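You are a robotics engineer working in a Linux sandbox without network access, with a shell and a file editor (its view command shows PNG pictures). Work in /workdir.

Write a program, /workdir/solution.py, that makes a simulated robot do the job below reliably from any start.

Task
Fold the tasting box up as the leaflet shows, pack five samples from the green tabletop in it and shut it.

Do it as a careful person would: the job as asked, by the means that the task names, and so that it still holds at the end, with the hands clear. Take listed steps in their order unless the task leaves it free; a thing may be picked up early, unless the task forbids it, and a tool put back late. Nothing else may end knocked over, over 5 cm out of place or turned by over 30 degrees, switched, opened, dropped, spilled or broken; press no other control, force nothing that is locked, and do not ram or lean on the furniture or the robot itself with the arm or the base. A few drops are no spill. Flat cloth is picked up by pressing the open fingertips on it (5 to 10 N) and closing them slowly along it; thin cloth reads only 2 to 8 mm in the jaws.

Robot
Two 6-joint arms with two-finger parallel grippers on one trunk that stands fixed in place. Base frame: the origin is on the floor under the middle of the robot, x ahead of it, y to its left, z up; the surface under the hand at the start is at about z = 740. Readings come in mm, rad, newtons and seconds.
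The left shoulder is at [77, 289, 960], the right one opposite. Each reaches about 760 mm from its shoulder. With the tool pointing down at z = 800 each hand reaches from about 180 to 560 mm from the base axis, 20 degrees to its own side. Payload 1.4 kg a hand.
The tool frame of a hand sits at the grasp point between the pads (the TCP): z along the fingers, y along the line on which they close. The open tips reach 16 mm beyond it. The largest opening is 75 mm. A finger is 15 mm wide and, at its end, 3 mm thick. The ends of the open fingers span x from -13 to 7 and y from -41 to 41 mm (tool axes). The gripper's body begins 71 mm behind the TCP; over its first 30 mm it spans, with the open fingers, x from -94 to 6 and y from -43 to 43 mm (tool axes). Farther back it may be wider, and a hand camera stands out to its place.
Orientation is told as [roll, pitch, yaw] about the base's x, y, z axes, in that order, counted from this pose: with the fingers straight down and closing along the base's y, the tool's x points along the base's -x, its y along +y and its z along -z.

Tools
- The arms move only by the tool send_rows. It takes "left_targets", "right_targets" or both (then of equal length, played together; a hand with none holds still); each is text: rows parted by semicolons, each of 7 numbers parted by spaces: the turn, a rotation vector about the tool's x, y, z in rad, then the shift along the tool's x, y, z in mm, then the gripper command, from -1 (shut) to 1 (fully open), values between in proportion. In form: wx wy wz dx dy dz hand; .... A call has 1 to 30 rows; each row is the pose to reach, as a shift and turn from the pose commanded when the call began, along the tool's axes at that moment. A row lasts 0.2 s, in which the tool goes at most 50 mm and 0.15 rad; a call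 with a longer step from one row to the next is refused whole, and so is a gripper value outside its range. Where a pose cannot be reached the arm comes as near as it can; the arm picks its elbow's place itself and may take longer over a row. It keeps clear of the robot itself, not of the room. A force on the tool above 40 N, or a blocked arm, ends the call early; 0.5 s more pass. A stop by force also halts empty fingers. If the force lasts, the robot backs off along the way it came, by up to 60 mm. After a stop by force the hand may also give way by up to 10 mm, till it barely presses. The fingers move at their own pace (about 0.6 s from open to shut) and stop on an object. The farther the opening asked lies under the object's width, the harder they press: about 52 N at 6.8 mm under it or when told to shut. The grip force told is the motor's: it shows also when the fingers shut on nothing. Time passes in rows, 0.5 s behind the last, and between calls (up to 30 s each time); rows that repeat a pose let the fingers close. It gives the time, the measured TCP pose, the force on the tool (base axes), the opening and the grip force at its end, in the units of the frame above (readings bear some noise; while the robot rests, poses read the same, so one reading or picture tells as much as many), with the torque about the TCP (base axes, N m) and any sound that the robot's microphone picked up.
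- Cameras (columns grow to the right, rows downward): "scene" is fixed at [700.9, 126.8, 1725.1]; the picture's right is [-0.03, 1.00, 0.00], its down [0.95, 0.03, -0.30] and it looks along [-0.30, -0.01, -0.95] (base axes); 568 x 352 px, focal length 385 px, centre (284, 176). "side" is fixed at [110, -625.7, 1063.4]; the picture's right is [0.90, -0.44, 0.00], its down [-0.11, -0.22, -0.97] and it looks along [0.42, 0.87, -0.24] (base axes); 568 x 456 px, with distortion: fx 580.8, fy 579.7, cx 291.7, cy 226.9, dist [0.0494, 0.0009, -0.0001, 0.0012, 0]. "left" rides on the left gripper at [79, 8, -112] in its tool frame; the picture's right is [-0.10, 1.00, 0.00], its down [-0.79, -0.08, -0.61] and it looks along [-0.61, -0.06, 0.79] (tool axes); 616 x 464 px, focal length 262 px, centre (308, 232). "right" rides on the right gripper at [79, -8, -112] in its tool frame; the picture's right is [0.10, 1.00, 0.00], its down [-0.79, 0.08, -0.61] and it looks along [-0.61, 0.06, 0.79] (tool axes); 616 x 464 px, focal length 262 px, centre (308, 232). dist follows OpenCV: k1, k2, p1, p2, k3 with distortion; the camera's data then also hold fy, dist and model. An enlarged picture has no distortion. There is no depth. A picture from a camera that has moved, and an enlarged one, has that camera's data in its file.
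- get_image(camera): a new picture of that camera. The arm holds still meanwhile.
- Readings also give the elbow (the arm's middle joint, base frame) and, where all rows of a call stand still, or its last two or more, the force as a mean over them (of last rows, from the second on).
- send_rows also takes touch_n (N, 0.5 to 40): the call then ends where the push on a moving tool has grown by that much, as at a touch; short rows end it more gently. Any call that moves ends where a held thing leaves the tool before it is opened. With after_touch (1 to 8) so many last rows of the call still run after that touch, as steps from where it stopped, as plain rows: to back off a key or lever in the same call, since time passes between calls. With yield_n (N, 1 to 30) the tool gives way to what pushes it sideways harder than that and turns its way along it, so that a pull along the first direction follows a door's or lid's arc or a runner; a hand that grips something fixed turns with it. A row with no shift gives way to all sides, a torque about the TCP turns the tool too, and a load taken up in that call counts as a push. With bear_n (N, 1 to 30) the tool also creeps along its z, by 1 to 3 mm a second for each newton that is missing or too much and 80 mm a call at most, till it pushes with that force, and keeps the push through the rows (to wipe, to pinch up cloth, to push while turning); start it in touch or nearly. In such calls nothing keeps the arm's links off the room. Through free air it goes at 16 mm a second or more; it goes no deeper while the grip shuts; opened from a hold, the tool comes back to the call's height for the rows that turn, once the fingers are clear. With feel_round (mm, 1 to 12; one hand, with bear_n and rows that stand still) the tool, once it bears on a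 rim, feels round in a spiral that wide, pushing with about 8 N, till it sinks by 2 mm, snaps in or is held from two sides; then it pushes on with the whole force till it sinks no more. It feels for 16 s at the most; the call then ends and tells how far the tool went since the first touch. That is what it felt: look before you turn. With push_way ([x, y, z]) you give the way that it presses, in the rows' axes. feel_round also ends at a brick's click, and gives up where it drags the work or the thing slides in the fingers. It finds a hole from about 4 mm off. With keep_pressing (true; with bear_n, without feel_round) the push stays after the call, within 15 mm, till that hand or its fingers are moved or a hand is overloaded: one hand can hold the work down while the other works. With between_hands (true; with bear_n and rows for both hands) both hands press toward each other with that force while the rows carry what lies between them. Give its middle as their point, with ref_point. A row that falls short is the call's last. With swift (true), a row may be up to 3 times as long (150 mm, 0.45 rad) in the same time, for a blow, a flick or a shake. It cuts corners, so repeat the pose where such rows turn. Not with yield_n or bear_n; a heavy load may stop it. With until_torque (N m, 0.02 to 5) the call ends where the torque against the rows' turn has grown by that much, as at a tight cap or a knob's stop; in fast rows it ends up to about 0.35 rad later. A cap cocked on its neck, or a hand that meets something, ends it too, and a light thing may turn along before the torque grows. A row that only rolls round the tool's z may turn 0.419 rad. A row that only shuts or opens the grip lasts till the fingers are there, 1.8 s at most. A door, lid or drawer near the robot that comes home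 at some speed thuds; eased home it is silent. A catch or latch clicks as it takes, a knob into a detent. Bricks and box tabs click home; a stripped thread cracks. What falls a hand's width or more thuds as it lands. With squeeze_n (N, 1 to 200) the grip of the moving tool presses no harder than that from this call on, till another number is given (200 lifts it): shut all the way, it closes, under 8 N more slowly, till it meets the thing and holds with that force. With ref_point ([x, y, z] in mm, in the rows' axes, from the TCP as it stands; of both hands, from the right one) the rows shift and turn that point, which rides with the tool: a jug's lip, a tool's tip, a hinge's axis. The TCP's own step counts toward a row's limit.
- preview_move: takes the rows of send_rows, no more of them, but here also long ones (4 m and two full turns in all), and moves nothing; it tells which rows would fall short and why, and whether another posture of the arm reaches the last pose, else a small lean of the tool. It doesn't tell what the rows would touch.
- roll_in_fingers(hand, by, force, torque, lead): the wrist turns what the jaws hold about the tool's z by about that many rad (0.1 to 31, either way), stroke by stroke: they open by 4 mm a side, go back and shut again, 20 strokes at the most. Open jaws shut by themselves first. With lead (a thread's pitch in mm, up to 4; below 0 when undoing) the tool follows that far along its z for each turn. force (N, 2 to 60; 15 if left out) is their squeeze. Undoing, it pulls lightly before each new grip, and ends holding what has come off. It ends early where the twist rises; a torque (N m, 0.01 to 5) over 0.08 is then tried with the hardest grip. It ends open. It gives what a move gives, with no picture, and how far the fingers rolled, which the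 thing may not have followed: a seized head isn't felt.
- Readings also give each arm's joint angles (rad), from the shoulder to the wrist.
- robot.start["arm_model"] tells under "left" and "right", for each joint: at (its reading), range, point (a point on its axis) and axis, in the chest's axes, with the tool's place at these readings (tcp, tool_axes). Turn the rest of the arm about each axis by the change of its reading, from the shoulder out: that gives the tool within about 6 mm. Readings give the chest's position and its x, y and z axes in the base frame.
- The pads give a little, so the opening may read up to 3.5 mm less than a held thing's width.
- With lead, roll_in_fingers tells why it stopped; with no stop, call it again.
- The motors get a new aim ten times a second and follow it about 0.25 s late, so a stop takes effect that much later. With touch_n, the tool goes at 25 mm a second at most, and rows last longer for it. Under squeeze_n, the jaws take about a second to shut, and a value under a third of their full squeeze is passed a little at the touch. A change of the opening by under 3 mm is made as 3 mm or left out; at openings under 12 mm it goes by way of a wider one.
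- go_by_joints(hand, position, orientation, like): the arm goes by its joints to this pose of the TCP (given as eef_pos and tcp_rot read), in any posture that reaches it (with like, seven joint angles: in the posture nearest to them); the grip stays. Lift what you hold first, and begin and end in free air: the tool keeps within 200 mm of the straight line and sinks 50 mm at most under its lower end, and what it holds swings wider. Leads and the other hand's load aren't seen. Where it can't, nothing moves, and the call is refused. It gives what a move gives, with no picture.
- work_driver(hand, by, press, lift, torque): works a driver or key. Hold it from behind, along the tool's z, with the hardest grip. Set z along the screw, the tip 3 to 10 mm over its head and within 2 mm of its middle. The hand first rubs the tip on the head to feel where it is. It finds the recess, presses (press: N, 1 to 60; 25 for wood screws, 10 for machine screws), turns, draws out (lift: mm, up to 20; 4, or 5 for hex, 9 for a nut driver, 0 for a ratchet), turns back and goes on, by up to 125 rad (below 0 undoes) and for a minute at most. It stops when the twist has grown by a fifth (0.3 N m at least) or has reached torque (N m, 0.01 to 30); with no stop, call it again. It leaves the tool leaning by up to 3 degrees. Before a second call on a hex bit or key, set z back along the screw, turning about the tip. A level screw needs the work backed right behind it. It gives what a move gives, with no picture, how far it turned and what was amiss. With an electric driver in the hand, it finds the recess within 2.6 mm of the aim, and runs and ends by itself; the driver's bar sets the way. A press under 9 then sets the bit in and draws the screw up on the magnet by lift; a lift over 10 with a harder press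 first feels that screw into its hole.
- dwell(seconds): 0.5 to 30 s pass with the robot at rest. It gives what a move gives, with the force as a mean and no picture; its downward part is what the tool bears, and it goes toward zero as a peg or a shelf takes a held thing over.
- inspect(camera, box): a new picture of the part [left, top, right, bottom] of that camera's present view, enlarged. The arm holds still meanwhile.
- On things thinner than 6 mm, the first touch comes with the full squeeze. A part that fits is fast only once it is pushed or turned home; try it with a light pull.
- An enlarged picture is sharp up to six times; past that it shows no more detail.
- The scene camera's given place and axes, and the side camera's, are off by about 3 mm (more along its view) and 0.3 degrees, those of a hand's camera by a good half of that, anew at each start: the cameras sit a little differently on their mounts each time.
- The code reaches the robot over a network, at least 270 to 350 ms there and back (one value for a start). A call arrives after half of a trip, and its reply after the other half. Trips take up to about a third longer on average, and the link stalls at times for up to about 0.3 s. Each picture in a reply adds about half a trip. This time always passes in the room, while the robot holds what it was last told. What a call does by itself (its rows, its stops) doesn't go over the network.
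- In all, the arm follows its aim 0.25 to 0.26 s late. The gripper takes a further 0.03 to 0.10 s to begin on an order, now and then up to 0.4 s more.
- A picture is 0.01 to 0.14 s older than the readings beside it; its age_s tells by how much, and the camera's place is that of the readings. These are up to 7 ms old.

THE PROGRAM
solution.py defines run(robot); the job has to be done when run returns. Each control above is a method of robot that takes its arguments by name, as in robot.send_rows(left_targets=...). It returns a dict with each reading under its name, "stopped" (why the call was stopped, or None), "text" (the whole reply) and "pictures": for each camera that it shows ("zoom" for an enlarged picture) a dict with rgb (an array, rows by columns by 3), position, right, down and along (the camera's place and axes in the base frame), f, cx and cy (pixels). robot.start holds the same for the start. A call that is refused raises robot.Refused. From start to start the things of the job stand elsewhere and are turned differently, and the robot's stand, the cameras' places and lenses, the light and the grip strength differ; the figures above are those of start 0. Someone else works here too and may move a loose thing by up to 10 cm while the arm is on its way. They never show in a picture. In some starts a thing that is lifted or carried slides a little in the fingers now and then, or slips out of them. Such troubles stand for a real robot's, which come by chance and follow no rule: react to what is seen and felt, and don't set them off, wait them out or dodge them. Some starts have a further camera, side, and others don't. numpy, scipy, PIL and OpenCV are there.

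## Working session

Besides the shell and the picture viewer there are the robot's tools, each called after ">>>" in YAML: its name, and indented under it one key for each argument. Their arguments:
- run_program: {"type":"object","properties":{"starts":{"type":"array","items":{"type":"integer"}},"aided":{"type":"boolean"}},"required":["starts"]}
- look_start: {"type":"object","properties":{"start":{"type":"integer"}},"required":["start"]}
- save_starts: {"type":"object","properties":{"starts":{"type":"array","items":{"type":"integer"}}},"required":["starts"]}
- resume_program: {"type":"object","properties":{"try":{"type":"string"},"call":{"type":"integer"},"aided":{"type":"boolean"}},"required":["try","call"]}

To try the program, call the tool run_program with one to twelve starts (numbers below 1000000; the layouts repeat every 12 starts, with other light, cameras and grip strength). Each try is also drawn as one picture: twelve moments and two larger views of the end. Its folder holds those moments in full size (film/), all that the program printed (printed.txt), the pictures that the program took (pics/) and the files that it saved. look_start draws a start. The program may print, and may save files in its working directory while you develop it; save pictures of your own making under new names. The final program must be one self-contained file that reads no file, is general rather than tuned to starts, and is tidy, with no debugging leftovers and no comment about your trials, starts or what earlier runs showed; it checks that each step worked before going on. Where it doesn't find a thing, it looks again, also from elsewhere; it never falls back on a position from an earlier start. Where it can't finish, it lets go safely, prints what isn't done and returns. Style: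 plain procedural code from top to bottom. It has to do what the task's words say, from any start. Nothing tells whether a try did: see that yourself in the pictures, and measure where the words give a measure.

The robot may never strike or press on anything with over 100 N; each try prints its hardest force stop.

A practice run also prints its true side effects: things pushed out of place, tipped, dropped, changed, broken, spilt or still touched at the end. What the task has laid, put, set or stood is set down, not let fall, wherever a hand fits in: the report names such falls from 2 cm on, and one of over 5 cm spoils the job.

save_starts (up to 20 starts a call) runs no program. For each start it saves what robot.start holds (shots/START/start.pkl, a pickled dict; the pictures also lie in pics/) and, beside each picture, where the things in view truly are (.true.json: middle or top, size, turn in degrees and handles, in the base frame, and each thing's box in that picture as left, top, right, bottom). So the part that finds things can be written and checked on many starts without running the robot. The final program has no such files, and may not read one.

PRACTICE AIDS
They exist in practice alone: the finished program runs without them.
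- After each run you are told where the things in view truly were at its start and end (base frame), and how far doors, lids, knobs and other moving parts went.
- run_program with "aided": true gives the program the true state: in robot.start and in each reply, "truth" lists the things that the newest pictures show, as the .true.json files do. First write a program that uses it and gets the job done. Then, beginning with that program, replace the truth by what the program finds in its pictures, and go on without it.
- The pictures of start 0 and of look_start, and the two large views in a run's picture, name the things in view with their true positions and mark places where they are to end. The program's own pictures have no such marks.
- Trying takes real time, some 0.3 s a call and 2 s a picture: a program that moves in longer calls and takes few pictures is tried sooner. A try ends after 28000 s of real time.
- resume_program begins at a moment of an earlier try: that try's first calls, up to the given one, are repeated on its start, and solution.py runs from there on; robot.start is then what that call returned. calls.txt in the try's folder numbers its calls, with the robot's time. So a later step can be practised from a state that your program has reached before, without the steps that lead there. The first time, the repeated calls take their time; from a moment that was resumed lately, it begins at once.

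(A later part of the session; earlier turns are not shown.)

```bash
cd /workdir && cat dev/final/f_fold.py dev/final/h_run.py dev/z_dev.py f.sh
```

```text
# ---------------------------------------------------------------- steps 2 to 5: sides, ears, front wall

def let_go():
    """Drops what is queued, stops pushing, opens the jaws and draws the hands up, clear of the work."""
    for hand, arm in S.arm.items():
        if arm.rows:
            forget_rows(hand)
    for hand, arm in S.arm.items():
        for _ in range(3):
            try:
                if tip_height(here(hand)) < 170 or arm.width < 10:
                    glide(hand, rows=2)
                    wait(hand, 3, min(75, opening(hand) + 22))
                    if reachable(hand, arm.aim @ shift(0, 0, -45), 0):
                        glide(hand, arm.aim @ shift(0, 0, -45), 15)
                    rise(hand, 110)
                    play(200)
                break
            except Halted:
                forget_rows(hand)


def persist(what, is_done, action, tries=4):
    """Repeats an action till it has worked."""
    for _ in range(tries):
        if is_done():
            return
        try:
            action()
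        except Halted as why:
            print(f'{what}: {why}; looking again')
            let_go()
            look(unsure=S.doubt)
    if not is_done():
        raise Stuck(what)


def holds_card(hand):
    return 0.8 < opening(hand) < 12


def pinch(hand):
    wait(hand, 4, 0)
    play(200)
    if not holds_card(hand):
        raise Halted('the card was missed')


def side(s):
    return END[s] + ' side'


def astride(s, x, z, lean=0, width=75, box=None):
    """The left hand's jaws across side s: the inner fingertip x outside the crease, the tool leaning inward."""
    return tool((s * (SIDE_U + x), 10, z), -90, (-s * lean, 0), fingertip(-s, width), frame_of(box or S.box))


def side_spread(s):
    """How far out from its crease the side's edge stands."""
    angle = np.radians(S.box.get(side(s), 0))
    return SIDE_HEIGHT * np.cos(angle) + CARD / 2 * np.sin(angle)


def can_raise(s, box, spare=0):
    """Whether the side is in reach, with its edge either well on the table or well beyond it."""
    return (over_table(s * (SIDE_U - 17), 10, box) > 3 + spare / 2 and not -8 - spare < over_table(s * 147, 10, box) < 14 + spare
            and all(reachable(L, astride(s, -17, z, lean, box=box), 0.02 + spare / 70)
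                    for z, lean in ((0, -2), (66, 0), (0, 36))))


def ear_grip(s, e, angle, box=None):
    """The left hand's pinch, from above, on an ear that is turned in by this angle."""
    frame = frame_of(box or S.box)
    reach, z, yaw = (30, 22, 90 * e) if s == NEAR else (44, 27, -90 * e)
    return (turn_about(apply(frame, (s * SIDE_U, e * EAR_V, 0)), Z, s * e * angle)
            @ tool((s * SIDE_U, e * (EAR_V + reach), z), yaw, at=(0, 0, 16), frame=frame))


def is_handy(box, spare=0):
    """Whether what is left to do on the sides and ears can be done with the blank at this place."""
    return (all(is_up(s) or can_raise(s, box, spare) for s in END) and over_table(-75, -168, box) > 2
            and over_table(0, 90, box) > 0 and reachable(L, ear_grip(FAR, -1, 24, box), 0.03 + spare / 100))


def rock_side(s):
    """Catches the side's edge on one pad while the other fingertip presses the floor, and rocks the hand inward."""
    depth = min(30, 68 - side_spread(s))
    width = depth + side_spread(s) + 7
    on_table = over_table(s * (SIDE_U + width - depth), 10) > -5
    lean = -2 if on_table or depth > 20 else -5

    def pressing(T, inner, outer):
        return sum(wrench(T, -force * Z, apply(T, fingertip(k, width))) for k, force in ((-s, inner), (s, outer * on_table)))

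    glide(L, astride(s, -depth, 40, lean, width), 20, width=width)
    glide(L, astride(s, -depth, 12, lean, width), 10)
    wait(L, 2)
    glide(L, astride(s, -depth, 3, lean, width), 3)
    glide(L, push=pressing(S.arm[L].aim, 4, 3))
    wait(L, 1)
    play()
    width -= 7
    T = astride(s, -depth, 0, lean, width)
    glide(L, T, 3, push=pressing(T, 18, 5), width=0)
    wait(L, 6)
    play(14)
    x = s * apply(inv(frame_of(S.box)) @ here(L), fingertip(-s, opening(L)))[0] - SIDE_U
    for lean in (14, 27, 36):
        width, slant, force = opening(L) - 2, np.radians(max(0, lean - 20) * 0.7), np.interp(lean, (20, 50), (22, 12))
        glide(L, astride(s, x, 0, lean, width), 10, 0.05, force * way(s * np.sin(slant), 0, -np.cos(slant)),
              at=fingertip(-s, width))
        play()
        if S.reply['left_grasp_force'] < 2 or opening(L) < 30:
            break
    width = min(75, opening(L) + 14)
    wait(L, 2, width)
    glide(L, astride(s, x, 3, lean, width), rows=2, at=fingertip(-s, width))
    glide(L, astride(s, x, 8), 8, width=75)


def crease_side(s):
    """Pulls the half-raised side over toward the fingertip that presses the floor, and holds it there to set."""
    depth, inner = min(SIDE_HEIGHT + 4, 75 - side_spread(s)), fingertip(-s, 75)
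    glide(L, astride(s, 9 - depth, 65), 20, width=75)
    wait(L, 1)
    glide(L, astride(s, 9 - depth, 14), 10)
    glide(L, astride(s, -2 - depth, 11), 4)
    wait(L, 1)
    glide(L, astride(s, -2 - depth, 3), 3)
    glide(L, push=-20 * Z, at=inner, rows=2)
    wait(L, 1)
    play()
    x = s * apply(inv(frame_of(S.box)) @ here(L), inner)[0] - SIDE_U
    for lean, width in zip((2, 4, 7, 11, 15, 19, 22, 25, 25, 25, 25), np.linspace(70, 24, 11)):
        glide(L, astride(s, x, 1, lean, width), 10, 0.1, -20 * Z, width, at=fingertip(-s, width))
    wait(L, 4)
    play(200)
    dwell(10 if depth > 46 else 3)
    for lean, width in zip(np.linspace(20, 0, 5), np.linspace(34, 75, 5)):
        glide(L, astride(s, x, 1, lean, width), 15, push=-7 * Z, width=width, at=fingertip(-s, width))
    glide(L, astride(s, x, 8), rows=2)
    glide(L, astride(s, x + 6, 66), 20)
    return depth > 46


def raise_side(s):
    """Works on a side, with a look before each stroke, till it stands up by itself."""
    S.doubt = (side(s),)
    for _ in range(12):
        travel(L, astride(s, -20, 66), 66, 75)
        wait(L, 2)
        if look(L, unsure=S.doubt) > 25:
            return
        angle = S.box[side(s)]
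        if angle > 76 and S.set.get(side(s)):
            return
        if angle < 36:
            rock_side(s)
            S.box[side(s)] += 12
        else:
            S.set[side(s)] = crease_side(s)
            S.box[side(s)] = min(81, angle + 18)


def is_up(s):
    return S.box.get(side(s), 0) > 72 and S.set.get(side(s), False)


def work_place():
    """The place nearest to the handiest one at which the blank has room and can be worked on."""
    places = [{**S.box, 'x': x, 'y': y, 'yaw': 0} for x in range(370, 470, 5) for y in range(120, 260, 10)]
    places.sort(key=lambda box: np.hypot(box['x'] - 395, (box['y'] - 165) / 2))
    for room, spare in ((26, 7), (14, 4), (5, 2)):
        for box in places:
            if room_around(box) > room and is_handy(box, spare):
                return box
    raise Stuck('no room for the blank on the table')


def side_grip(s, v=0, lean=0):
    return tool((s * SIDE_U, v, 15), -90, (0, lean))


def take_side(s, v=0, lean=0):
    """The left hand pinches a raised side from above."""
    travel(L, shift(way(s * 6, 0, 55)) @ side_grip(s, v, lean), 70, 50)
    wait(L, 2)
    if look(L) > 15:
        raise Halted('the box has moved')
    glide(L, shift(way(s * 6, 0, 55)) @ side_grip(s, v, lean))
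    glide(L, shift(way(s * 6, 0, 0)) @ side_grip(s, v, lean), 15)
    glide(L, side_grip(s, v, lean), rows=3, width=0)
    pinch(L)


def slide(goal):
    """Presses the box's floor with the open fingertips and slides it, by the way that keeps clearest of other things."""
    def between(a, b, part):
        return {**a, **{key: a[key] + (b[key] - a[key]) * part for key in PLACE}}

    def room(via):
        return min(room_around(between(a, b, part)) for a, b in ((S.box, via), (via, goal)) for part in (0.2, 0.4, 0.6, 0.8))

    def on_floor(box, z=3):
        return tool((u, 35, z), -90, frame=frame_of(box))

    S.doubt = ()
    for u in (-10, -25, 15, -45, 35):
        if all(over_table(u - 38, 35, box) > 3 and reachable(L, on_floor(box, 70)) for box in (S.box, goal)):
            break
    travel(L, on_floor(S.box, 70), 70, 75)
    wait(L, 2)
    if look(L) > 15:
        return
    via = max([between(S.box, goal, 0.5), {**S.box, 'y': goal['y']}, {**goal, 'y': S.box['y']},
               {**S.box, 'y': goal['y'], 'yaw': goal['yaw']}], key=lambda via: min(room(via), 20))
    glide(L, on_floor(S.box, 14), 15)
    glide(L, on_floor(S.box), 4)
    glide(L, push=-9 * Z, rows=2)
    for box in (via, goal):
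        ahead = on_floor(box)[:3, 3] - S.arm[L].aim[:3, 3]
        push = 2.5 * ahead / (np.linalg.norm(ahead) + 5) - 9 * Z
        glide(L, push=push)
        glide(L, on_floor(box), 10, 0.04, push)
    wait(L, 2)
    play()
    glide(L, rows=2)
    rise(L, 70)
    S.box.update({key: goal[key] for key in PLACE})
    look(L)


def is_near(goal, mm, degrees):
    return np.hypot(S.box['x'] - goal['x'], S.box['y'] - goal['y']) < mm and abs(S.box['yaw'] - goal['yaw']) < degrees


def place_blank():
    goal = work_place()
    persist('placing the blank', lambda: is_near(goal, 14, 5) and is_handy(S.box), lambda: slide(goal), 5)


def work_on_sides():
    place_blank()
    raise_side(NEAR if is_up(FAR) else FAR)


def raise_sides():
    persist('raising the sides', lambda: is_up(NEAR) and is_up(FAR), work_on_sides, 6)


def ear(s, e):
    return f"{END[s]} {'front' if e < 0 else 'back'} ear"


def press_strip(s):
    """The right hand presses the inner wall's strip, at this end, to the table."""
    point, yaw, lean = ((78, -168), 20, (3, -32)) if s == FAR else ((-75, -168), 135, (-15, -38))
    lean = next(((lean[0] - more, lean[1]) for more in range(0, 40, 3)
                 if reachable(R, tool((*point, 40), yaw, (lean[0] - more, lean[1])))), lean)
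    travel(R, tool((*point, 40), yaw, lean), 70, 0)
    glide(R, tool((*point, 12), yaw, lean), 15)
    glide(R, tool((*point, 3), yaw, lean), 5)
    glide(R, push=-12 * Z, rows=3)


def turn_ear(s, e):
    """The left hand pinches an ear from above and turns it in about its upright crease, far enough for it to stay."""
    def turned(angle):
        return ear_grip(s, e, angle)

    name, S.doubt, top = ear(s, e), (ear(s, e),), 148 if s == NEAR else 141
    first = next((a for a in range(int(np.clip(S.box.get(name, 0), 0, 60)), 63, 3) if reachable(L, turned(a), 0.04)), 24)
    out = way(s * (7 + 0.4 * max(0, first - S.box.get(name, 0))), 0, 0)
    travel(L, shift(out + 55 * Z) @ turned(first), 75, 56)
    wait(L, 2)
    if look(L) > 15:
        raise Halted('the box has moved')
    glide(L, shift(out + 55 * Z) @ turned(first))
    glide(L, shift(out) @ turned(first), 15)
    glide(L, turned(first), rows=3, width=0)
    pinch(L)
    for angle in np.linspace(first, top, 11)[1:]:
        glide(L, turned(angle))
    wait(L, 3)
    dwell(8 if e > 0 else 1)
    held = holds_card(L)
    for angle in np.linspace(top, 85, 5)[1:]:
        glide(L, turned(angle))
    wait(L, 1)
    wait(L, 3, 30)
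    rise(L, 78)
    S.box[name] = 80 if held else 35


def work_on_ears():
    place_blank()
    holder = None
    for s, e in ((NEAR, -1), (NEAR, 1), (FAR, 1), (FAR, -1)):
        if S.box.get(ear(s, e), 0) < 60:
            if holder != (NEAR if (s, e) == (FAR, -1) else FAR):
                holder = NEAR if (s, e) == (FAR, -1) else FAR
                glide(R, rows=2)
                play()
                press_strip(holder)
                play()
            turn_ear(s, e)
    glide(R, rows=2)
    play()
    travel(R, tool((0, -230, 110), 0, (-15, -25)), 70, 75)
    look(L, unsure=EARS)


EARS = [ear(s, e) for s in END for e in (-1, 1)]


def turn_ears_in():
    persist('turning the ears in', lambda: min(S.box.get(name, 0) for name in EARS) > 60, work_on_ears)


def lean_to_reach(hand, pose_for, least=0):
    """The least lean toward the robot, in degrees, at which the hand reaches pose_for(lean) with some to spare."""
    return next((lean for lean in range(least, 46, 2) if reachable(hand, pose_for(lean), 0.06)), least)


def raise_front():
    """The left hand tips the blank up so that a right finger gets under the front strip, which it then swings up."""
    def under(v, z, u=35):
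        return tool((u, v, z), 0, (0, -45), fingertip(-1, 75))

    S.doubt = ('front',)
    take_side(NEAR, 42, 18)
    S.box['x'] += max(0, 8 - over_table(-SIDE_U, 42))
    grip = side_grip(NEAR, 42, 18)
    glide(L, shift(way(24, 0, 100)) @ grip, 15)
    travel(R, under(-255, 60, 5), 70, 75)
    together()
    glide(R, under(-215, 40, 5), 20)
    glide(R, under(-195, 32, 5), 12)
    glide(R, under(-165, 32, 5), 12)
    wait(R, 1)
    together()
    glide(L, grip, rows=12)
    glide(R, under(-150, 32), rows=12)
    glide(L, push=-15 * Z, rows=2)
    together()
    for angle in np.radians((45, 60, 75, 90)):
        normal = np.array([0, np.sin(angle), np.cos(angle)])
        _, v, z = (0, -WALL_V, 1.5) + 72 * np.array([0, -np.cos(angle), np.sin(angle)]) - 1.5 * normal
        glide(R, under(v, z), 8, push=way(*3 * normal), at=fingertip(-1, 75))
    wait(R, 2)
    for v, z in ((-120, 62), (-185, 55), (-225, 75)):
        glide(R, under(v, z), 14)
    wait(R, 2)
    S.box['front'] = 40
    look(R, unsure=S.doubt)


def roll_front():
    """A right finger rolls the strip over the ears and down inside, while the left hand holds the near side upright."""
    def leading(v, z, lean, width):
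        return tool((35, v, z), 0, (-back, lean), fingertip(1, width))

    S.doubt = ()
    if not (S.arm[L].width == 0 and holds_card(L)):
        take_side(NEAR, 42, 18)
    grip, start = inv(frame_of(S.box)) @ S.arm[L].aim, S.box['y']
    while S.box['y'] > 70 and room_around({**S.box, 'y': S.box['y'] - 5}, 32) > 18:
        S.box['y'] -= 5
    if S.box['y'] < start:
        glide(L, shift(0, 0, 3) @ S.arm[L].aim, rows=2)
        glide(L, shift(0, 0, 3) @ frame_of(S.box) @ grip, 12)
    glide(L, frame_of(S.box) @ grip, push=-15 * Z, rows=3)
    travel(R, tool((35, -190, 66), 0, (-13, -32), fingertip(1, 16)), 60, 16)
    together()
    look(R, unsure=('front',))
    back = lean_to_reach(R, lambda lean: tool((35, -42, 60), 0, (-lean, -5), fingertip(1, 56)), 13)
    glide(R, leading(-185, 58, -32, 16), 20)
    for v, z, lean, width, force in ((-158, 56, -32, 16, (0, 0)), (-135, 68, -30, 34, (1, 1)), (-108, 80, -28, 56, (1.5, 0.5)),
                                     (-82, 86, -25, 56, (3, 0)), (-62, 84, -22, 56, (3, -2)), (-47, 74, -16, 56, (2, -5)),
                                     (-42, 60, -8, 56, (0, -7)), (-42, 52, -5, 50, (-1, -9)), (-42, 45, -2, 44, (-1, -9)),
                                     (-45, 30, 0, 35, (0, -9)), (-51, 20, 0, 28, (0, -7)), (-56, 14, 0, 24, (0, -5))):
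        glide(R, leading(v, z, lean, width), 7, push=way(0, *force), width=width, at=fingertip(1, width))
        wait(R, int(v > -100))
    glide(R, tool((35, -73, 13), 0, (-back, 0)), 3, width=0)
    wait(R, 4)
    play(200)
    S.box.update(front=90, top=85, inner=95)


def lock_front(u):
    """The right hand slides down the doubled wall with a light pinch till the tabs click into their slots."""
    back = lean_to_reach(R, lambda lean: tool((u, -73, 60), 0, (-lean, 0)), 13)

    def at(z):
        return tool((u, -73, z), 0, (-back, 0))

    wait(R, 3, 28)
    glide(R, at(25), 8)
    wait(R, 2)
    play(200)
    wait(R, 7, 0)
    play(15)
    for z, force in ((20, 8), (16, 16), (12, 22), (8, 26)):
        glide(R, at(z), 2, push=-force * Z)
        wait(R, 2)
        play()
        if S.heard.count('click') >= 2:
            break
    glide(R, at(12), rows=2)


def work_on_front():
    if S.box.get('front', 0) < 22:
        return raise_front()
    S.heard = ''
    if S.box['front'] < 75:
        roll_front()
    for u in (10, 45, -25):
        if S.heard.count('click') < 2:
            lock_front(u)
    S.set['front'] = 'click' in S.heard
    wait(R, 3, 30)
    rise(R, 80, 15)
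    glide(L, rows=2)
    wait(L, 3, 30)
    rise(L, 80)
    look(L, R)


def fold_front():
    persist('folding the front wall', lambda: S.set.get('front'), work_on_front, 5)
# ---------------------------------------------------------------- the job

def get_ready():
    """Finds the blank, the table and the samples, and learns how each arm's readings are off."""
    S.box, S.set, S.doubt = find_blank(), {}, ()
    survey(S.overview)
    find_samples()
    for hand in SIGN:
        for _ in range(3):
            fits, before = calibrate(hand), S.box
            S.box = find_blank()
            if fits and is_near(before, 3, 1):
                break
        else:
            raise Stuck(f'the {hand} arm could not be calibrated')
    find_samples()


STEPS = [('finding the things', get_ready), ('placing the blank', place_blank), ('raising the sides', raise_sides),
         ('turning the ears in', turn_ears_in), ('folding the front wall', fold_front)]


def run(robot):
    begin(robot)
    note_lenses(robot.start['pictures'])
    for done, (_, step) in enumerate(STEPS):
        try:
            step()
        except (Stuck, robot.Refused) as why:
            let_go()
            print(f'Stopped ({why}). Not done: ' + ', '.join(name for name, _ in STEPS[done:]))
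            return
    print('The box is folded, packed and shut.')
# ================================================================ DEV ONLY
import pickle, copy, time, glob, os, traceback
np.set_printoptions(precision=1, suppress=True, linewidth=200)
LOG, SNAP, VERB = [], [], []
def say(*a):
    VERB.append('%4.0f ' % S.reply['t'] + ' '.join(map(str, a)))
def fmt(b):
    return ' '.join('%s=%.0f' % (''.join(w[0] for w in k.split()) if ' ' in k else k, v) for k, v in b.items() if abs(v) > 0.5 or k in PLACE)
def state():
    return copy.deepcopy({k: v for k, v in vars(S).items() if k not in ('robot', 'reply', 'overview')})
class Spy:
    def __init__(s, robot): s.r, s.n, s.start, s.Refused = robot, 0, robot.start, robot.Refused
    def __getattr__(s, name):
        def call(**k):
            r = getattr(s.r, name)(**k); s.n += 1
            LOG.append(dict(n=s.n, call=name, r={a: b for a, b in r.items() if a not in ('pictures', 'text')},
                            arm={h: (a.command.copy(), a.aim.copy(), a.slip.copy(), a.push.copy()) for h, a in S.arm.items()}))
            if r.get('pictures'): S.__dict__['_pic'] = list(r['pictures'].values())[0]
            extra = {a: r[a] for a in r if a not in s.start and 'mean' not in a and 'allow' not in a and 'so far' not in a and a not in ('truth', 'taken') and 'times;' not in a}
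            if extra or r.get('stopped'): say('#%d' % s.n, name, 'STOP %s' % r['stopped'] if r.get('stopped') else '', extra)
            return r
        return call
def wrap(name, after=None, before=None):
    if name not in globals(): return
    f = globals()[name]
    def g(*a, **k):
        if before: before(*a, **k)
        r = f(*a, **k)
        if after: after(r, *a, **k)
        return r
    globals()[name] = g
def _took(v, camera, *a, **k):
    p = S.__dict__.pop('_pic')
    if not DRY: LOG[-1]['view'] = dict(cam=camera, png=cv2.imencode('.png', p['rgb'])[1], pic={a: b for a, b in p.items() if a != 'rgb'}, camera=v.camera, cast=S.lens[camera].cast,
                           clear=np.packbits(v.clear > 0), box=dict(getattr(S, 'box', {})))
    v.n = S.robot.n
wrap('take', _took)
def _fitted(r, hand, sightings):
    LOG[-1]['sightings'] = (hand, list(sightings), r)
wrap('fit_errors', _fitted)
def _calibrated(r, hand):
    e = [x for x in LOG if 'sightings' in x][-1]['sightings']
    say('cal', hand, r, len(e[1]), e[2][1], 'fric', S.arm[hand].friction * 1000); say('   ', e[2][0])
wrap('calibrate', _calibrated)
def _looked(r, *hands, **k):
    LOG[-1]['box'] = dict(S.box)
    say('#%d' % S.robot.n, 'look', *[h[0] for h in hands], 'moved %.0f:' % r, fmt(S.box), truth())
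wrap('look', _looked)
def truth():
    t = S.reply.get('truth') or []
    s = ' '.join('%s=%.0f' % (''.join(w[0] for w in x['name'][12:].replace('left', 'near').replace('right', 'far').split()), x['now']) for x in t if abs(x.get('now', 0)) > 1)
    return '| TRUE %s %s' % ([(x['centre'], x['yaw'], x.get('tilt')) for x in t if x['name'] == 'tasting box'], s) if t else ''
def where(h):
    B = frame_of(S.box); a = apply(inv(B) @ here(h), TIP)
    return '%s%s e%s F%s w%.1f N%.0f' % (h[0], a.round().astype(int), (a - apply(inv(B) @ S.arm[h].aim, TIP)).round().astype(int), np.round(S.reply[h + '_wrist_force']).astype(int), opening(h), S.reply[h + '_grasp_force'])
def _play(*a, **k):
    global _hands
    _hands = [h for h in SIGN if S.arm[h].rows]
def _played(r, *a, **k):
    import sys
    f = sys._getframe(2)
    while f.f_code.co_name in ('g', 'dwell', 'take', 'look'): f = f.f_back
    if _hands and hasattr(S, 'set') and f.f_code.co_name not in ('calibrate', 'find_blank'): say('  #%d' % S.robot.n, f.f_code.co_name, *[where(h) for h in _hands], truth())
wrap('play', _played, _play)
wrap('find_samples', lambda r: say('samples', [[round(a[k]) for k in PLACE] for a in S.samples]))
wrap('find_blank', lambda r: say('blank', fmt(r)))
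wrap('work_place', lambda r: say('place', fmt(r), 'room %.0f' % room_around(r)))
wrap('survey', lambda r, v: say('table edge', S.table[:, 0, 0].min(), 'left', S.table[:, 0, 1].max()))
def dump():
    pickle.dump(dict(log=LOG, snap=SNAP), open('log.pkl', 'wb')); open('verb.txt', 'w').write('\n'.join(VERB) + '\n')
DRY = False
def checkpoint(tag):
    play(); SNAP.append(dict(tag=tag, n=S.robot.n, t=S.reply['t'], state=state())); say('==== #%d' % S.robot.n, tag)
def restore(robot):
    """in a resumed try: the state saved by an earlier try at this very moment"""
    key = (round(robot.start['t'], 1), robot.start['left_eef_pos'], robot.start['right_eef_pos'])
    for f in sorted(glob.glob('/workdir/runs/*/snaps.pkl'), reverse=True):
        for c in pickle.load(open(f, 'rb')):
            if abs(c['t'] - key[0]) < 0.35 and np.abs(np.subtract(c['at'], key[1:])).max() < 0.5:
                vars(S).update(c['state']); S.robot, S.reply = Spy(robot), robot.start; S.robot.n = c['n']
                print('restored', f.split('/')[-2], c['tag']); return c['tag']
    raise Exception('no checkpoint at %s' % (key,))
FIRST, LAST = None, None
def run(robot):
    global STEP
    t0 = time.time(); steps_ = [f.__name__ for _, f in STEPS]; times = []
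    try:
        if robot.start['t'] > 1: k = steps_.index(restore(robot))
        else: begin(Spy(robot)); note_lenses(robot.start['pictures']); k = 0
        for STEP in steps_[k:]:
            if STEP != steps_[0]: checkpoint(STEP); SNAP[-1]['at'] = (S.reply['left_eef_pos'], S.reply['right_eef_pos']); times.append('%s#%d' % (''.join(w[0] for w in STEP.split('_')), S.robot.n))
            if STEP == LAST: break
            (globals().get('dry_' + STEP) if DRY and 'dry_' + STEP in globals() else globals()[STEP])()
        else: STEP = 'END'
        play(); print('reached', STEP, *times, 'wall %.0f' % (time.time() - t0))
    except Stuck as why:
        print('STUCK in', STEP, why, *times); say('STUCK', why); let_go()
    except Exception:
        print('CRASH in', STEP, *times, traceback.format_exc()[-700:])
    finally:
        if not DRY: dump(); pickle.dump([c for c in SNAP if 'at' in c], open('snaps.pkl', 'wb'))
def dry_get_ready():
    S.box, S.set, S.doubt = find_blank(), {}, (); survey(S.overview); find_samples()
#!/bin/bash
# f.sh [extra files]: final pieces + dev wrapper + extras -> solution.py ; f.sh final -> the final program alone
cd /workdir; { for f in dev/final/[a-z]_*.py; do cat $f; echo; echo; done
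if [ "$1" != final ]; then cat dev/z_dev.py; echo; for f in "$@"; do cat dev/$f.py; echo; done; fi; } | python3 -c "import sys;print(sys.stdin.read().rstrip())" > solution.py; python3 -m py_compile solution.py
```

```bash
cd /workdir && cat dev/fold2.py && cat dev/fin.py dev/dry2.py d12.sh dev/maps.py
```

```text
def frame(name, box=None, **ang):
    return (S.box if box is None else box) @ pose(p=[0, 0, 1.5]) @ panel_poses({k.replace('_', ' '): v for k, v in ang.items()})[name]

def grip(p, along, wedge):
    z = np.array(along, float) / np.linalg.norm(along)
    x = -np.array(wedge, float); x -= z * (x @ z); x /= np.linalg.norm(x)
    return pose(np.column_stack([x, np.cross(z, x), z]), p)

def tilted(t):
    return S.box @ turn_about([0, -78, 0], [1, 0, 0], np.radians(t))

def both(TL, TR, mm=20, rad=0.1, **kw):
    n = max(steps(S.aim[L], TL, mm, rad), steps(S.aim[R], TR, mm, rad))
    k = max(len(S.rows[L]), len(S.rows[R]))
    for h in (L, R): wait(h, k - len(S.rows[h]))
    glide(L, TL, 99, 1, rows=n, **kw); glide(R, TR, 99, 1, rows=n)

def wing_grip(s, psi=0.2):
    return grip([s * 120, 243, 0], [-s * np.sin(psi), -np.cos(psi), 0], [s, 0, 0])

def at_point(T, F, X):
    return np.r_[F, np.cross(X - T[:3, 3], F)]

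def pinch(h, T, w=60, back=50):
    glide(h, pose(p=[0, 0, 30]) @ T @ pose(p=[0, 0, -back]), 40, 0.14, width=w); glide(h, T @ pose(p=[0, 0, -back]), 20); glide(h, T, 12); wait(h, 1); wait(h, 4, 0); play(squeeze_n=200)
    show('pinched N=%.0f' % S.last[h + '_grasp_force'], (h,))

def back_wall(H, tilt=40, top=86):
    G = wing_grip(1)
    for t in np.linspace(0, tilt, 5)[1:]: glide(R, tilted(t) @ H, 10, 0.06)
    wait(R, 1); play(); show('tilted', (R,))
    pinch(L, frame('back', tilted(tilt - 4)) @ G)
    for t, b in ((30, 12), (20, 26), (10, 40), (0, 54), (0, 68), (0, 78), (0, top)):
        F = frame('back', tilted(t), back=b); X = apply(F, [0, 127.7, 0]); f = F[:3, 2] * np.interp(b, [0, 15, 90], [0, 1.6, 4.6])
        TL, TR = F @ G, tilted(t) @ H
        glide(L, TL, 99, 1, push=at_point(TL, f, X), rows=4); glide(R, TR, 99, 1, push=at_point(TR, -f, X) + (at_point(TR, np.array([0, 0, -6]), TR[:3, 3]) if t == 0 else 0), rows=4)
        wait(L, 1); play(); show('b%d' % b, (L, R))
    zoom('side', [0, 60, 110], 420); S.robot.dwell(seconds=3)
    for t, b in ((0, 72), (0, 58), (17, 42)): both(frame('back', tilted(t), back=b) @ G, tilted(t) @ H, 12)
    wait(L, 1); play(); show('relaxed', (L, R))

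def wing(s, tilt, back, top=152, dwell=8):
    name = ('near' if s < 0 else 'far') + ' wing'
    at = lambda a: frame(name, tilted(tilt), back=back, **{name: a}) @ wing_grip(s)
    for a in np.linspace(0, top, 13)[1:]: glide(L, at(a), rad=0.12)
    wait(L, 3); play(); show('rolled', (L, R)); zoom('side', [0, 90, 110], 420)
    S.robot.dwell(seconds=dwell)
    for a in np.linspace(top, 88, 6)[1:]: glide(L, at(a), rad=0.14)
    wait(L, 1); wait(L, 3, 30); glide(L, S.aim[L] @ pose(p=[0, 0, -50]), 20); glide(L, pose(p=[0, 0, 30]) @ S.aim[L], 25); wait(L, 2); play(); show('left')

MIDDLE = {'lid': (0, 199), 'lid flap': (0, 290.5), 'far wing': (110.8, 202.4), 'near wing': (-110.8, 202.4), 'back': (0, 102)}

def lid_state(box=None):
    from scipy.optimize import least_squares
    box = S.box if box is None else box
    tr = truth(); seen = {x['name'][12:].replace('left', 'near').replace('right', 'far').replace(' wall', '').replace('lid wing', 'wing'): x['centre'] for x in S.last.get('truth') or [] if 'now' in x}
    names = ['back', 'lid', 'flap', 'far wing', 'near wing']; key = {'flap': 'lid flap'}
    old = getattr(S, 'ang', dict.fromkeys(names, 0.0))
    def res(x):
        P = panel_poses(dict(zip(names, x))); r = [(x[i] - old[n]) * 0.01 for i, n in enumerate(names)]
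        for i, n in enumerate(names):
            k = key.get(n, n)
            if k in seen: r += [(x[i] - tr[k]) * 3, *(apply(box @ pose(p=[0, 0, 1.5]) @ P[n], [*MIDDLE[k], 0]) - seen[k])]
        return r
    S.ang = dict(zip(names, least_squares(res, [old[n] for n in names]).x.round(1).tolist()))
    print('   state', S.ang, [n for n in names if key.get(n, n) in seen])
    return S.ang

def true_pose():
    c, yaw, t = true_box()
    return pose(rot([0, 0, 1], np.radians(yaw)) @ rot([1, 0, 0], np.radians(t)), np.array(c) - [0, 0, 1.5])

def wing2(s, box, ang, psi=0.2, top=154, dwell=8):
    name = ('near' if s < 0 else 'far') + ' wing'
    at = lambda a: frame(name, box, **{**ang, name: a}) @ wing_grip(s, psi)
    for a in np.linspace(0, top, 13)[1:]: glide(L, at(a), rad=0.12)
    wait(L, 3); play(); show('rolled', (L, R))
    S.robot.dwell(seconds=dwell)
    for a in np.linspace(top, 88, 6)[1:]: glide(L, at(a), rad=0.14)
    wait(L, 1); wait(L, 3, 30); glide(L, S.aim[L] @ pose(p=[0, 0, -50]), 20); wait(L, 2); play(); show('left')

def flap(ang, top=100):
    G = grip([45, 297, 0], [0.3, -1, 0], [1, 0, 0])
    at = lambda a: frame('flap', back=ang['back'], lid=ang['lid'], flap=a) @ G
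    glide(L, at(0) @ pose(p=[0, 0, -55]), 30, 0.14, width=60); glide(L, at(0), 12); wait(L, 1); wait(L, 4, 0); play(squeeze_n=200); show('pinched N=%.0f' % S.last['left_grasp_force'])
    for a in np.linspace(0, top, 9)[1:]: glide(L, at(a), rad=0.12)
    wait(L, 2); play(); show('rolled', (L, R)); lid_state(true_pose())
    for a in np.linspace(top, 48, 5)[1:]: glide(L, at(a), rad=0.14)
    wait(L, 1); wait(L, 3, 30); glide(L, S.aim[L] @ pose(p=[0, 0, -50]), 20); wait(L, 2); play(); show('left'); lid_state(true_pose())

def samples():
    return sorted([(x['centre'], x['yaw']) for x in S.last['truth'] if x['name'] == 'sample'])

def pack_one(c, yaw, u0, u1):
    B = pose(rot([0, 0, 1], np.radians(yaw + 90)), [c[0], c[1], 740])
    for lean in range(0, 40, 4):
        T = B @ inv(S.box) @ tool([0, -8, 8], 90, (-lean, -22))
        if joints_for(R, pose(p=[0, 0, 70]) @ T)[1] > 0.1: break
    glide(R, pose(p=[0, 0, 80]) @ T, 40, 0.14, width=46); glide(R, pose(p=[0, 0, 30]) @ T, 25); glide(R, T, 8); wait(R, 1); wait(R, 6, 0); play(squeeze_n=25); show('picked lean %d N=%.0f' % (lean, S.last['right_grasp_force']), (R,))
    for ln in range(0, 40, 3):
        P = lambda u, z: tool([u, 2, z], 90, (-ln, -22))
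        if joints_for(R, P(max(u0, u1), 90))[1] > 0.08: break
    print('leans', lean, ln)
    glide(R, pose(p=[0, 0, 80]) @ T, 20); glide(R, P(u0, 90), 30); wait(R, 1); glide(R, P(u0, 30), 15); glide(R, P(u0, 12), 5); glide(R, P(u1, 12), 5); wait(R, 1); play(); show('placed', (R,))
    wait(R, 3, 31); glide(R, P(u1, 85), 20); play(squeeze_n=200)

def on(name, r, **ang):
    v0 = {'lid': 127.7, 'flap': 270.2}[name]
    F = frame(name, np.eye(4), **ang)
    return apply(F, [0, v0 + r, -1.5]), F[:3, 2]

def shut(ang, f_in=106):
    w = 64; UL = -12
    def left(b, l, r, lean, F, off=0, rows=4):
        p, n = on('lid', r, back=b, lid=l)
        glide(L, tool(p - off * n, 0, (UL, lean), trail(w)), 30, 0.14, push=way(F * n), at=trail(w), width=w, rows=rows)
    def right(p, F=(0, 0, 0), lean=-45, rows=1, mm=20):
        glide(R, tool(p, 0, (-10, lean)), mm, 0.14, push=way(F), width=0, rows=rows)
    def sync():
        k = max(len(S.rows[L]), len(S.rows[R]))
        for h in (L, R): wait(h, k - len(S.rows[h]))
    b0, l0 = ang['back'], ang['lid']
    right([0, -100, 60]); right([0, -90, 25]); right([0, -80, 25], mm=4)
    glide(L, tool([0, 250, 130], 0, (UL, 57), trail(w)), 30, 0.14, width=w); left(b0, l0, 110, 57, 0, 18); left(b0, l0, 60, 57, 0, 10); play(); show('ready', (L, R))
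    for b, l, r, lean, F in ((b0 + 15, l0 + 5, 58, 57, 1.5), (72, l0 + 8, 56, 55, 2), (90, l0 + 10, 54, 52, 3), (91, 35, 52, 52, 4)): left(b, l, r, lean, F)
    wait(L, 1); play(); show('l35', (L, R)); lid_state(true_pose())
    left(91, 45, 51, 52, 4); left(91, 55, 50, 49, 4); wait(L, 1); play(); show('l55', (L, R)); lid_state(true_pose()); zoom('side', [0, 0, 70], 360)
    f0 = ang['flap']; p, n = on('flap', 28, back=90, lid=55, flap=f0)
    right([0, -105, 45]); right([0, -125, 120]); right(p - 22 * n)
    for f in np.linspace(f0, 100, 5):
        p, n = on('flap', 28, back=90, lid=55, flap=f); right(p, n * 5 * (f - f0) / 50, rows=2)
    wait(R, 1); play(); show('f100', (L, R)); lid_state(true_pose())
    for l, r, lean in ((61, 49, 47), (67, 48, 45), (73, 47, 43)):
        p, n = on('flap', 28, back=90, lid=l, flap=f_in); right(p, n * 6, rows=3); left(91, l, r, lean, 4, rows=3); sync()
    wait(L, 1); play(); show('l73', (L, R)); lid_state(true_pose()); zoom('side', [0, 0, 70], 360)
    left(91, 82, 46, 41, 8); wait(L, 2); play(); show('l82', (L, R)); lid_state(true_pose())
    right([0, -80, 72], rows=3); right([0, -80, 95]); right([0, -52, 90], lean=-30); play(); show('out', (L, R)); lid_state(true_pose())
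    right([0, -52, 54], (0, 0, -10), -30, mm=5); left(91, 90, 45, 40, 6, rows=7); sync(); wait(L, 2); play(); show('down', (L, R)); lid_state(true_pose()); zoom('side', [0, 0, 40], 360)
    S.robot.dwell(seconds=10)
    left(91, 90, 45, 40, 0); glide(L, S.aim[L] @ pose(p=[0, 0, -60]), 15); play(); show('left off', (L, R)); lid_state(true_pose())
    right([0, -52, 56], lean=-30, rows=2); right([0, -70, 120], lean=-30); wait(R, 5); play(); show('off', (L, R)); lid_state(true_pose())
    S.last = S.robot.dwell(seconds=15); show('later'); lid_state(true_pose()); zoom('side', [0, 0, 40], 360)
# loads the final program's pieces into the caller's namespace, plus offline helpers
import glob,pickle,json,sys,time
for f in sorted(glob.glob('/workdir/dev/final/[a-z]_*.py')): exec(compile(open(f).read(),f,'exec'))
exec(open('/workdir/dev/tools.py').read())
np.set_printoptions(precision=2,suppress=True,linewidth=200)
def shot(n):
    s=pickle.load(open(f'/workdir/shots/{n}/start.pkl','rb'))
    tr=[x for f in glob.glob(f'/workdir/shots/{n}/pics/*.true.json') for x in (lambda j:j if isinstance(j,list) else j.get('things',j))(json.load(open(f)))]
    b=[x for x in tr if x['name']=='tasting box'][0]
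    return s,dict(x=b['centre'][0],y=b['centre'][1],yaw=b['yaw']),sorted({(*x['centre'][:2],x['yaw']) for x in tr if x['name']=='sample'})
def draw(rgb,view,shape,thing,k=1):
    I=cv2.resize(rgb,None,fx=k,fy=k,interpolation=cv2.INTER_CUBIC)
    for p in outline_points(view,shape,thing)[1]: cv2.circle(I,tuple(int(round(((c+.5)*k-.5)*8)) for c in p),6,(0,0,255),-1,cv2.LINE_AA,3)
    for p in find_edges(view,shape,thing,3)[2]: cv2.circle(I,tuple(int(round(((c+.5)*k-.5)*8)) for c in p),5,(255,0,0),-1,cv2.LINE_AA,3)
    return I
def classes(v): return (np.dstack([v.card,v.green+v.card*.8,v.wood]).clip(0,1)*255).astype(np.uint8)
def runlog(name): return pickle.load(open(glob.glob(f'/workdir/runs/{name}*/log.pkl')[0],'rb'))
def view_of(e):
    d=e['view']; rgb=cv2.imdecode(d['png'],1); v=make_view(dict(d['pic'],rgb=rgb),d['cast']); v.camera=d['camera']
    c=np.unpackbits(d['clear'])[:v.card.size].reshape(v.card.shape)
    for im in (v.card,v.green,v.wood,v.clear): im*=c
    v.rgb=rgb; return v
def shown(v,shape=None,thing=None):
    I=v.rgb.copy(); I[cv2.morphologyEx(v.clear.astype(np.uint8),cv2.MORPH_GRADIENT,np.ones((2,2)))>0]=(255,0,255)
    return draw(I,v,shape,thing) if shape else I
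# dry run: perfect arms, pictures drawn from what the program expects. usage: dry2.py START [START..]
import sys,os,pickle,json,glob,importlib,numpy as np,cv2,time
sys.path.insert(0,'/workdir');sys.path.insert(0,'/workdir/dev');os.makedirs('/tmp/dry',exist_ok=True);os.chdir('/tmp/dry')
import solution as P, shape
from scipy.spatial.transform import Rotation as Rot
EDGE=[290,240,190,340,190,340,290,190,240,290,340,190];FOOT=[660,630,575,745,570,735,655,565,612,650,710,590]
P.DRY=True; P.USUAL_ERRORS[:]=0; P.USUAL_FRICTION[:]=0; P.STIFFNESS[:]*=float(os.environ.get('K',1000))
class Fake:
    class Refused(Exception): pass
    def __init__(s,n):
        s.start=pickle.load(open(f'/workdir/shots/{n}/start.pkl','rb'));s.T={h:P.read_pose(s.start,h) for h in P.SIGN};s.t=0;s.n=0;s.np=0;s.w={h:75 for h in P.SIGN};s.k=n%12
        tr=[x for f in glob.glob(f'/workdir/shots/{n}/pics/*.true.json') for x in (lambda j:j if isinstance(j,list) else j.get('things',j))(json.load(open(f)))]
        b=[x for x in tr if x['name']=='tasting box'][0]; s.box=dict(x=b['centre'][0],y=b['centre'][1],yaw=b['yaw'])
        s.samples=[dict(x=x,y=y,yaw=w+90) for x,y,w in sorted({(*x['centre'][:2],x['yaw']) for x in tr if x['name']=='sample'})]
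        s.mount={h:P.inv(s.T[h])@P.camera_pose(s.start['pictures'][h]) for h in P.SIGN}; s.held=None; s.worst={}; s.sq=200
    def reply(s,**k):
        r=dict(s.start,pictures={});r['t']=s.t;s.n+=1
        for h in P.SIGN:
            r[h+'_gripper_width']=s.w[h] if s.w[h]>1 else 24.0 if h=='right' and s.held else 60.0 if h=='left' and s.sq==14 else getattr(P,'W0',2.6); r[h+'_grasp_force']=20
            r[h+'_eef_pos']=s.T[h][:3,3].tolist();r[h+'_tcp_rot']=Rot.from_matrix(s.T[h][:3,:3]@P.DOWN).as_euler('xyz').tolist()
        return {**r,**k}
    def note(s,what,v,lim):
        if v<lim:
            key=(getattr(P,'STEP','?'),what); s.worst[key]=min(s.worst.get(key,(999,0)),(round(v),s.n))
    def send_rows(s,**k):
        R={h:[np.array(x.split(),float) for x in k[h+'_targets'].split(';')] for h in P.SIGN if h+'_targets' in k}
        prev=dict(s.T); s.sq=k.get('squeeze_n',s.sq)
        for i in range(len(list(R.values())[0])):
            T={h:s.T[h]@P.from_vector(R[h][i]) if h in R else s.T[h] for h in P.SIGN}
            for h in R:
                s.w[h]=(R[h][i][6]+1)*37.5; D=P.inv(prev[h])@T[h]
                assert np.linalg.norm(D[:3,3])<=50 and np.linalg.norm(P.turn_vector(D))<=.15,'step'
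                pts=P.apply(T[h],np.vstack(P.hand_parts(s.w[h])))
                s.note(h+' trunk',P.room_behind(T[h]),1); s.note(h+' joints',100*P.solve_joints(h,T[h])[1],0)
                s.note(h+' leaflet',(FOOT[s.k]+0.3*(pts[:,2]-740)-pts[:,0])[pts[:,1]>-60].min(initial=99),10)
                if h=='right':
                    tip=P.apply(T[h],P.TIP)
                    if s.held and s.w[h]>26: s.held.update(x=tip[0],y=tip[1]); s.held=None
                    elif s.held: s.held.update(x=tip[0],y=tip[1])
                    elif s.w[h]<1 and tip[2]<760: s.held=next((x for x in s.samples if np.hypot(x['x']-tip[0],x['y']-tip[1])<25),None)
            prev=T
            if i%2==0 or i==len(R[h])-1:
                d,zb,zf=shape.clearance(T,s.w); s.note('hands',d,22); s.note('body height',min(zb.values()),12)
        s.T=T; s.t+=.2*len(R[h])+.85
        return s.reply(**({'heard':'click, click'} if k.get('squeeze_n')==15 else {}))
    def go_by_joints(s,hand,position,orientation,**k):
        s.T[hand]=P.pose(Rot.from_euler('xyz',orientation).as_matrix()@P.DOWN,position);return s.reply()
    def dwell(s,seconds): s.t+=seconds; return s.reply()
    def get_image(s,camera,box=None):
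        p=dict(s.start['pictures'][camera]); H,W=p['rgb'].shape[:2]; s.np+=1; s.t+=.5
        if camera in P.SIGN:
            C=s.T[camera]@s.mount[camera]; p.update(position=C[:3,3],right=C[:3,0],down=C[:3,1],along=C[:3,2])
        if box:
            z=W/(box[2]-box[0]); p.update(f=p['f']*z,cx=(p['cx']-box[0])*z,cy=(p['cy']-box[1])*z)
        v=P.SimpleNamespace(camera=P.camera_pose(p),f=p['f'],centre=np.array([p['cx'],p['cy']])-.5,card=np.zeros((H,W)))
        px=np.stack(np.meshgrid(np.arange(W),np.arange(H)),-1).reshape(-1,2); g=P.on_plane(v,px,0).reshape(H,W,3)
        I=np.zeros((H,W,3))+(150,105,85); I[(g[...,0]>EDGE[s.k])&(g[...,0]<900)&(g[...,1]<400)&(g[...,1]>-600)]=(130,165,130)
        I[(g[...,0]>FOOT[s.k])&(g[...,0]<900)&(g[...,1]<350)&(g[...,1]>-60)]=(220,220,220)
        def paint(sh,th,c):
            m=cv2.resize(P.silhouette(v,sh,th).astype(np.float32),(W,H),interpolation=cv2.INTER_AREA)[...,None]; I[:]=I*(1-m)+m*c
        for x in s.samples: paint(P.SAMPLE,x,(110,30,30))
        paint(P.BOX,getattr(P.S,'box',s.box),(195,165,120))
        p['rgb']=(I*np.exp([P.S.lens[camera].cast[0],0,-P.S.lens[camera].cast[1]])).clip(0,255).astype(np.uint8)
        return s.reply(pictures={'zoom' if box else camera:p})
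    def inspect(s,camera,box): return s.get_image(camera,box)
    def __getattr__(s,n): return lambda **k:s.reply()
for n in sys.argv[1:]:
    vars(P.S).clear(); P.LOG.clear(); P.VERB.clear(); P.SNAP.clear()
    f=Fake(int(n)); P.FAKE=f; t=time.time(); P.run(f); print('== start',n,'time %.0f calls %d pics %d cpu %.0f'%(f.t,f.n,f.np,time.time()-t),f.worst)
    if os.environ.get('V'): print('\n'.join(P.VERB))
#!/bin/bash
# dry run on several starts (default all 12), two at a time
cd /workdir; a=(${@:-0 1 2 3 4 5 6 7 8 9 10 11}); h=$(( (${#a[@]}+1)/2 )); : > /tmp/d2
V=1 python3 dev/dry2.py ${a[@]:0:$h} > /tmp/d1 2>&1 &
[ ${#a[@]} -gt 1 ] && V=1 python3 dev/dry2.py ${a[@]:$h} > /tmp/d2 2>&1; wait
cat /tmp/d1 /tmp/d2 | grep -v "^ *[0-9]* *#\|====\|blank x\|samples \[\|table edge\|place.*fs=" | uniq -f1 | cut -c1-400
# reach maps of primitives: min joint margin (x100) / trunk room over box places
exec(open('/workdir/dev/fin.py').read())
import copy
USUAL_ERRORS[:]=0
begin(SimpleNamespace(start=shot(0)[0]))
S.table=np.array([[[100,-600]],[[900,-600]],[[900,600]],[[100,600]]],np.float32); S.set={}; S.samples=[]; S.fixtures=np.zeros((1,2))
W=[]
def joints_for(hand,T): return solve_joints(hand,T)
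def glide(hand,T=None,*a,**k):
    if T is None: return
    q,m=solve_joints(hand,T); W.append((min(m*100,room_behind(T)),hand,sys._getframe(1).f_lineno,'T' if room_behind(T)<m*100 else 'j')); S.arm[hand].aim=T
def travel(hand,T,*a,**k): glide(hand,T)
play=wait=together=dwell=pinch=rise=regain=lambda *a,**k:None
def look(*a,**k): return 0
def here(h): return S.arm[h].aim
def opening(h): return 60
def holds_card(h): return True
S.reply=dict(S.reply,left_grasp_force=20)
def chart(name,f,base,xs=range(360,470,20),ys=range(60,260,40),yaws=(-20,0,20)):
    print('==',name,' x:',*xs,' yaws',*yaws)
    for y in ys:
        row=[]
        for yaw in yaws:
            for x in xs:
                S.box=dict(base,x=x,y=y,yaw=yaw); W.clear(); S.heard=''
                try: f()
                except StopIteration: W.append((-99,'','','j'))
                m=min(W); row.append('%3d%s'%(max(-99,min(99,m[0])),(m[1][:1] if m[3]=='j' else 'T') if m[0]<5 else ' '))
            row.append('|')
        print('%4d'%y,*row)
```

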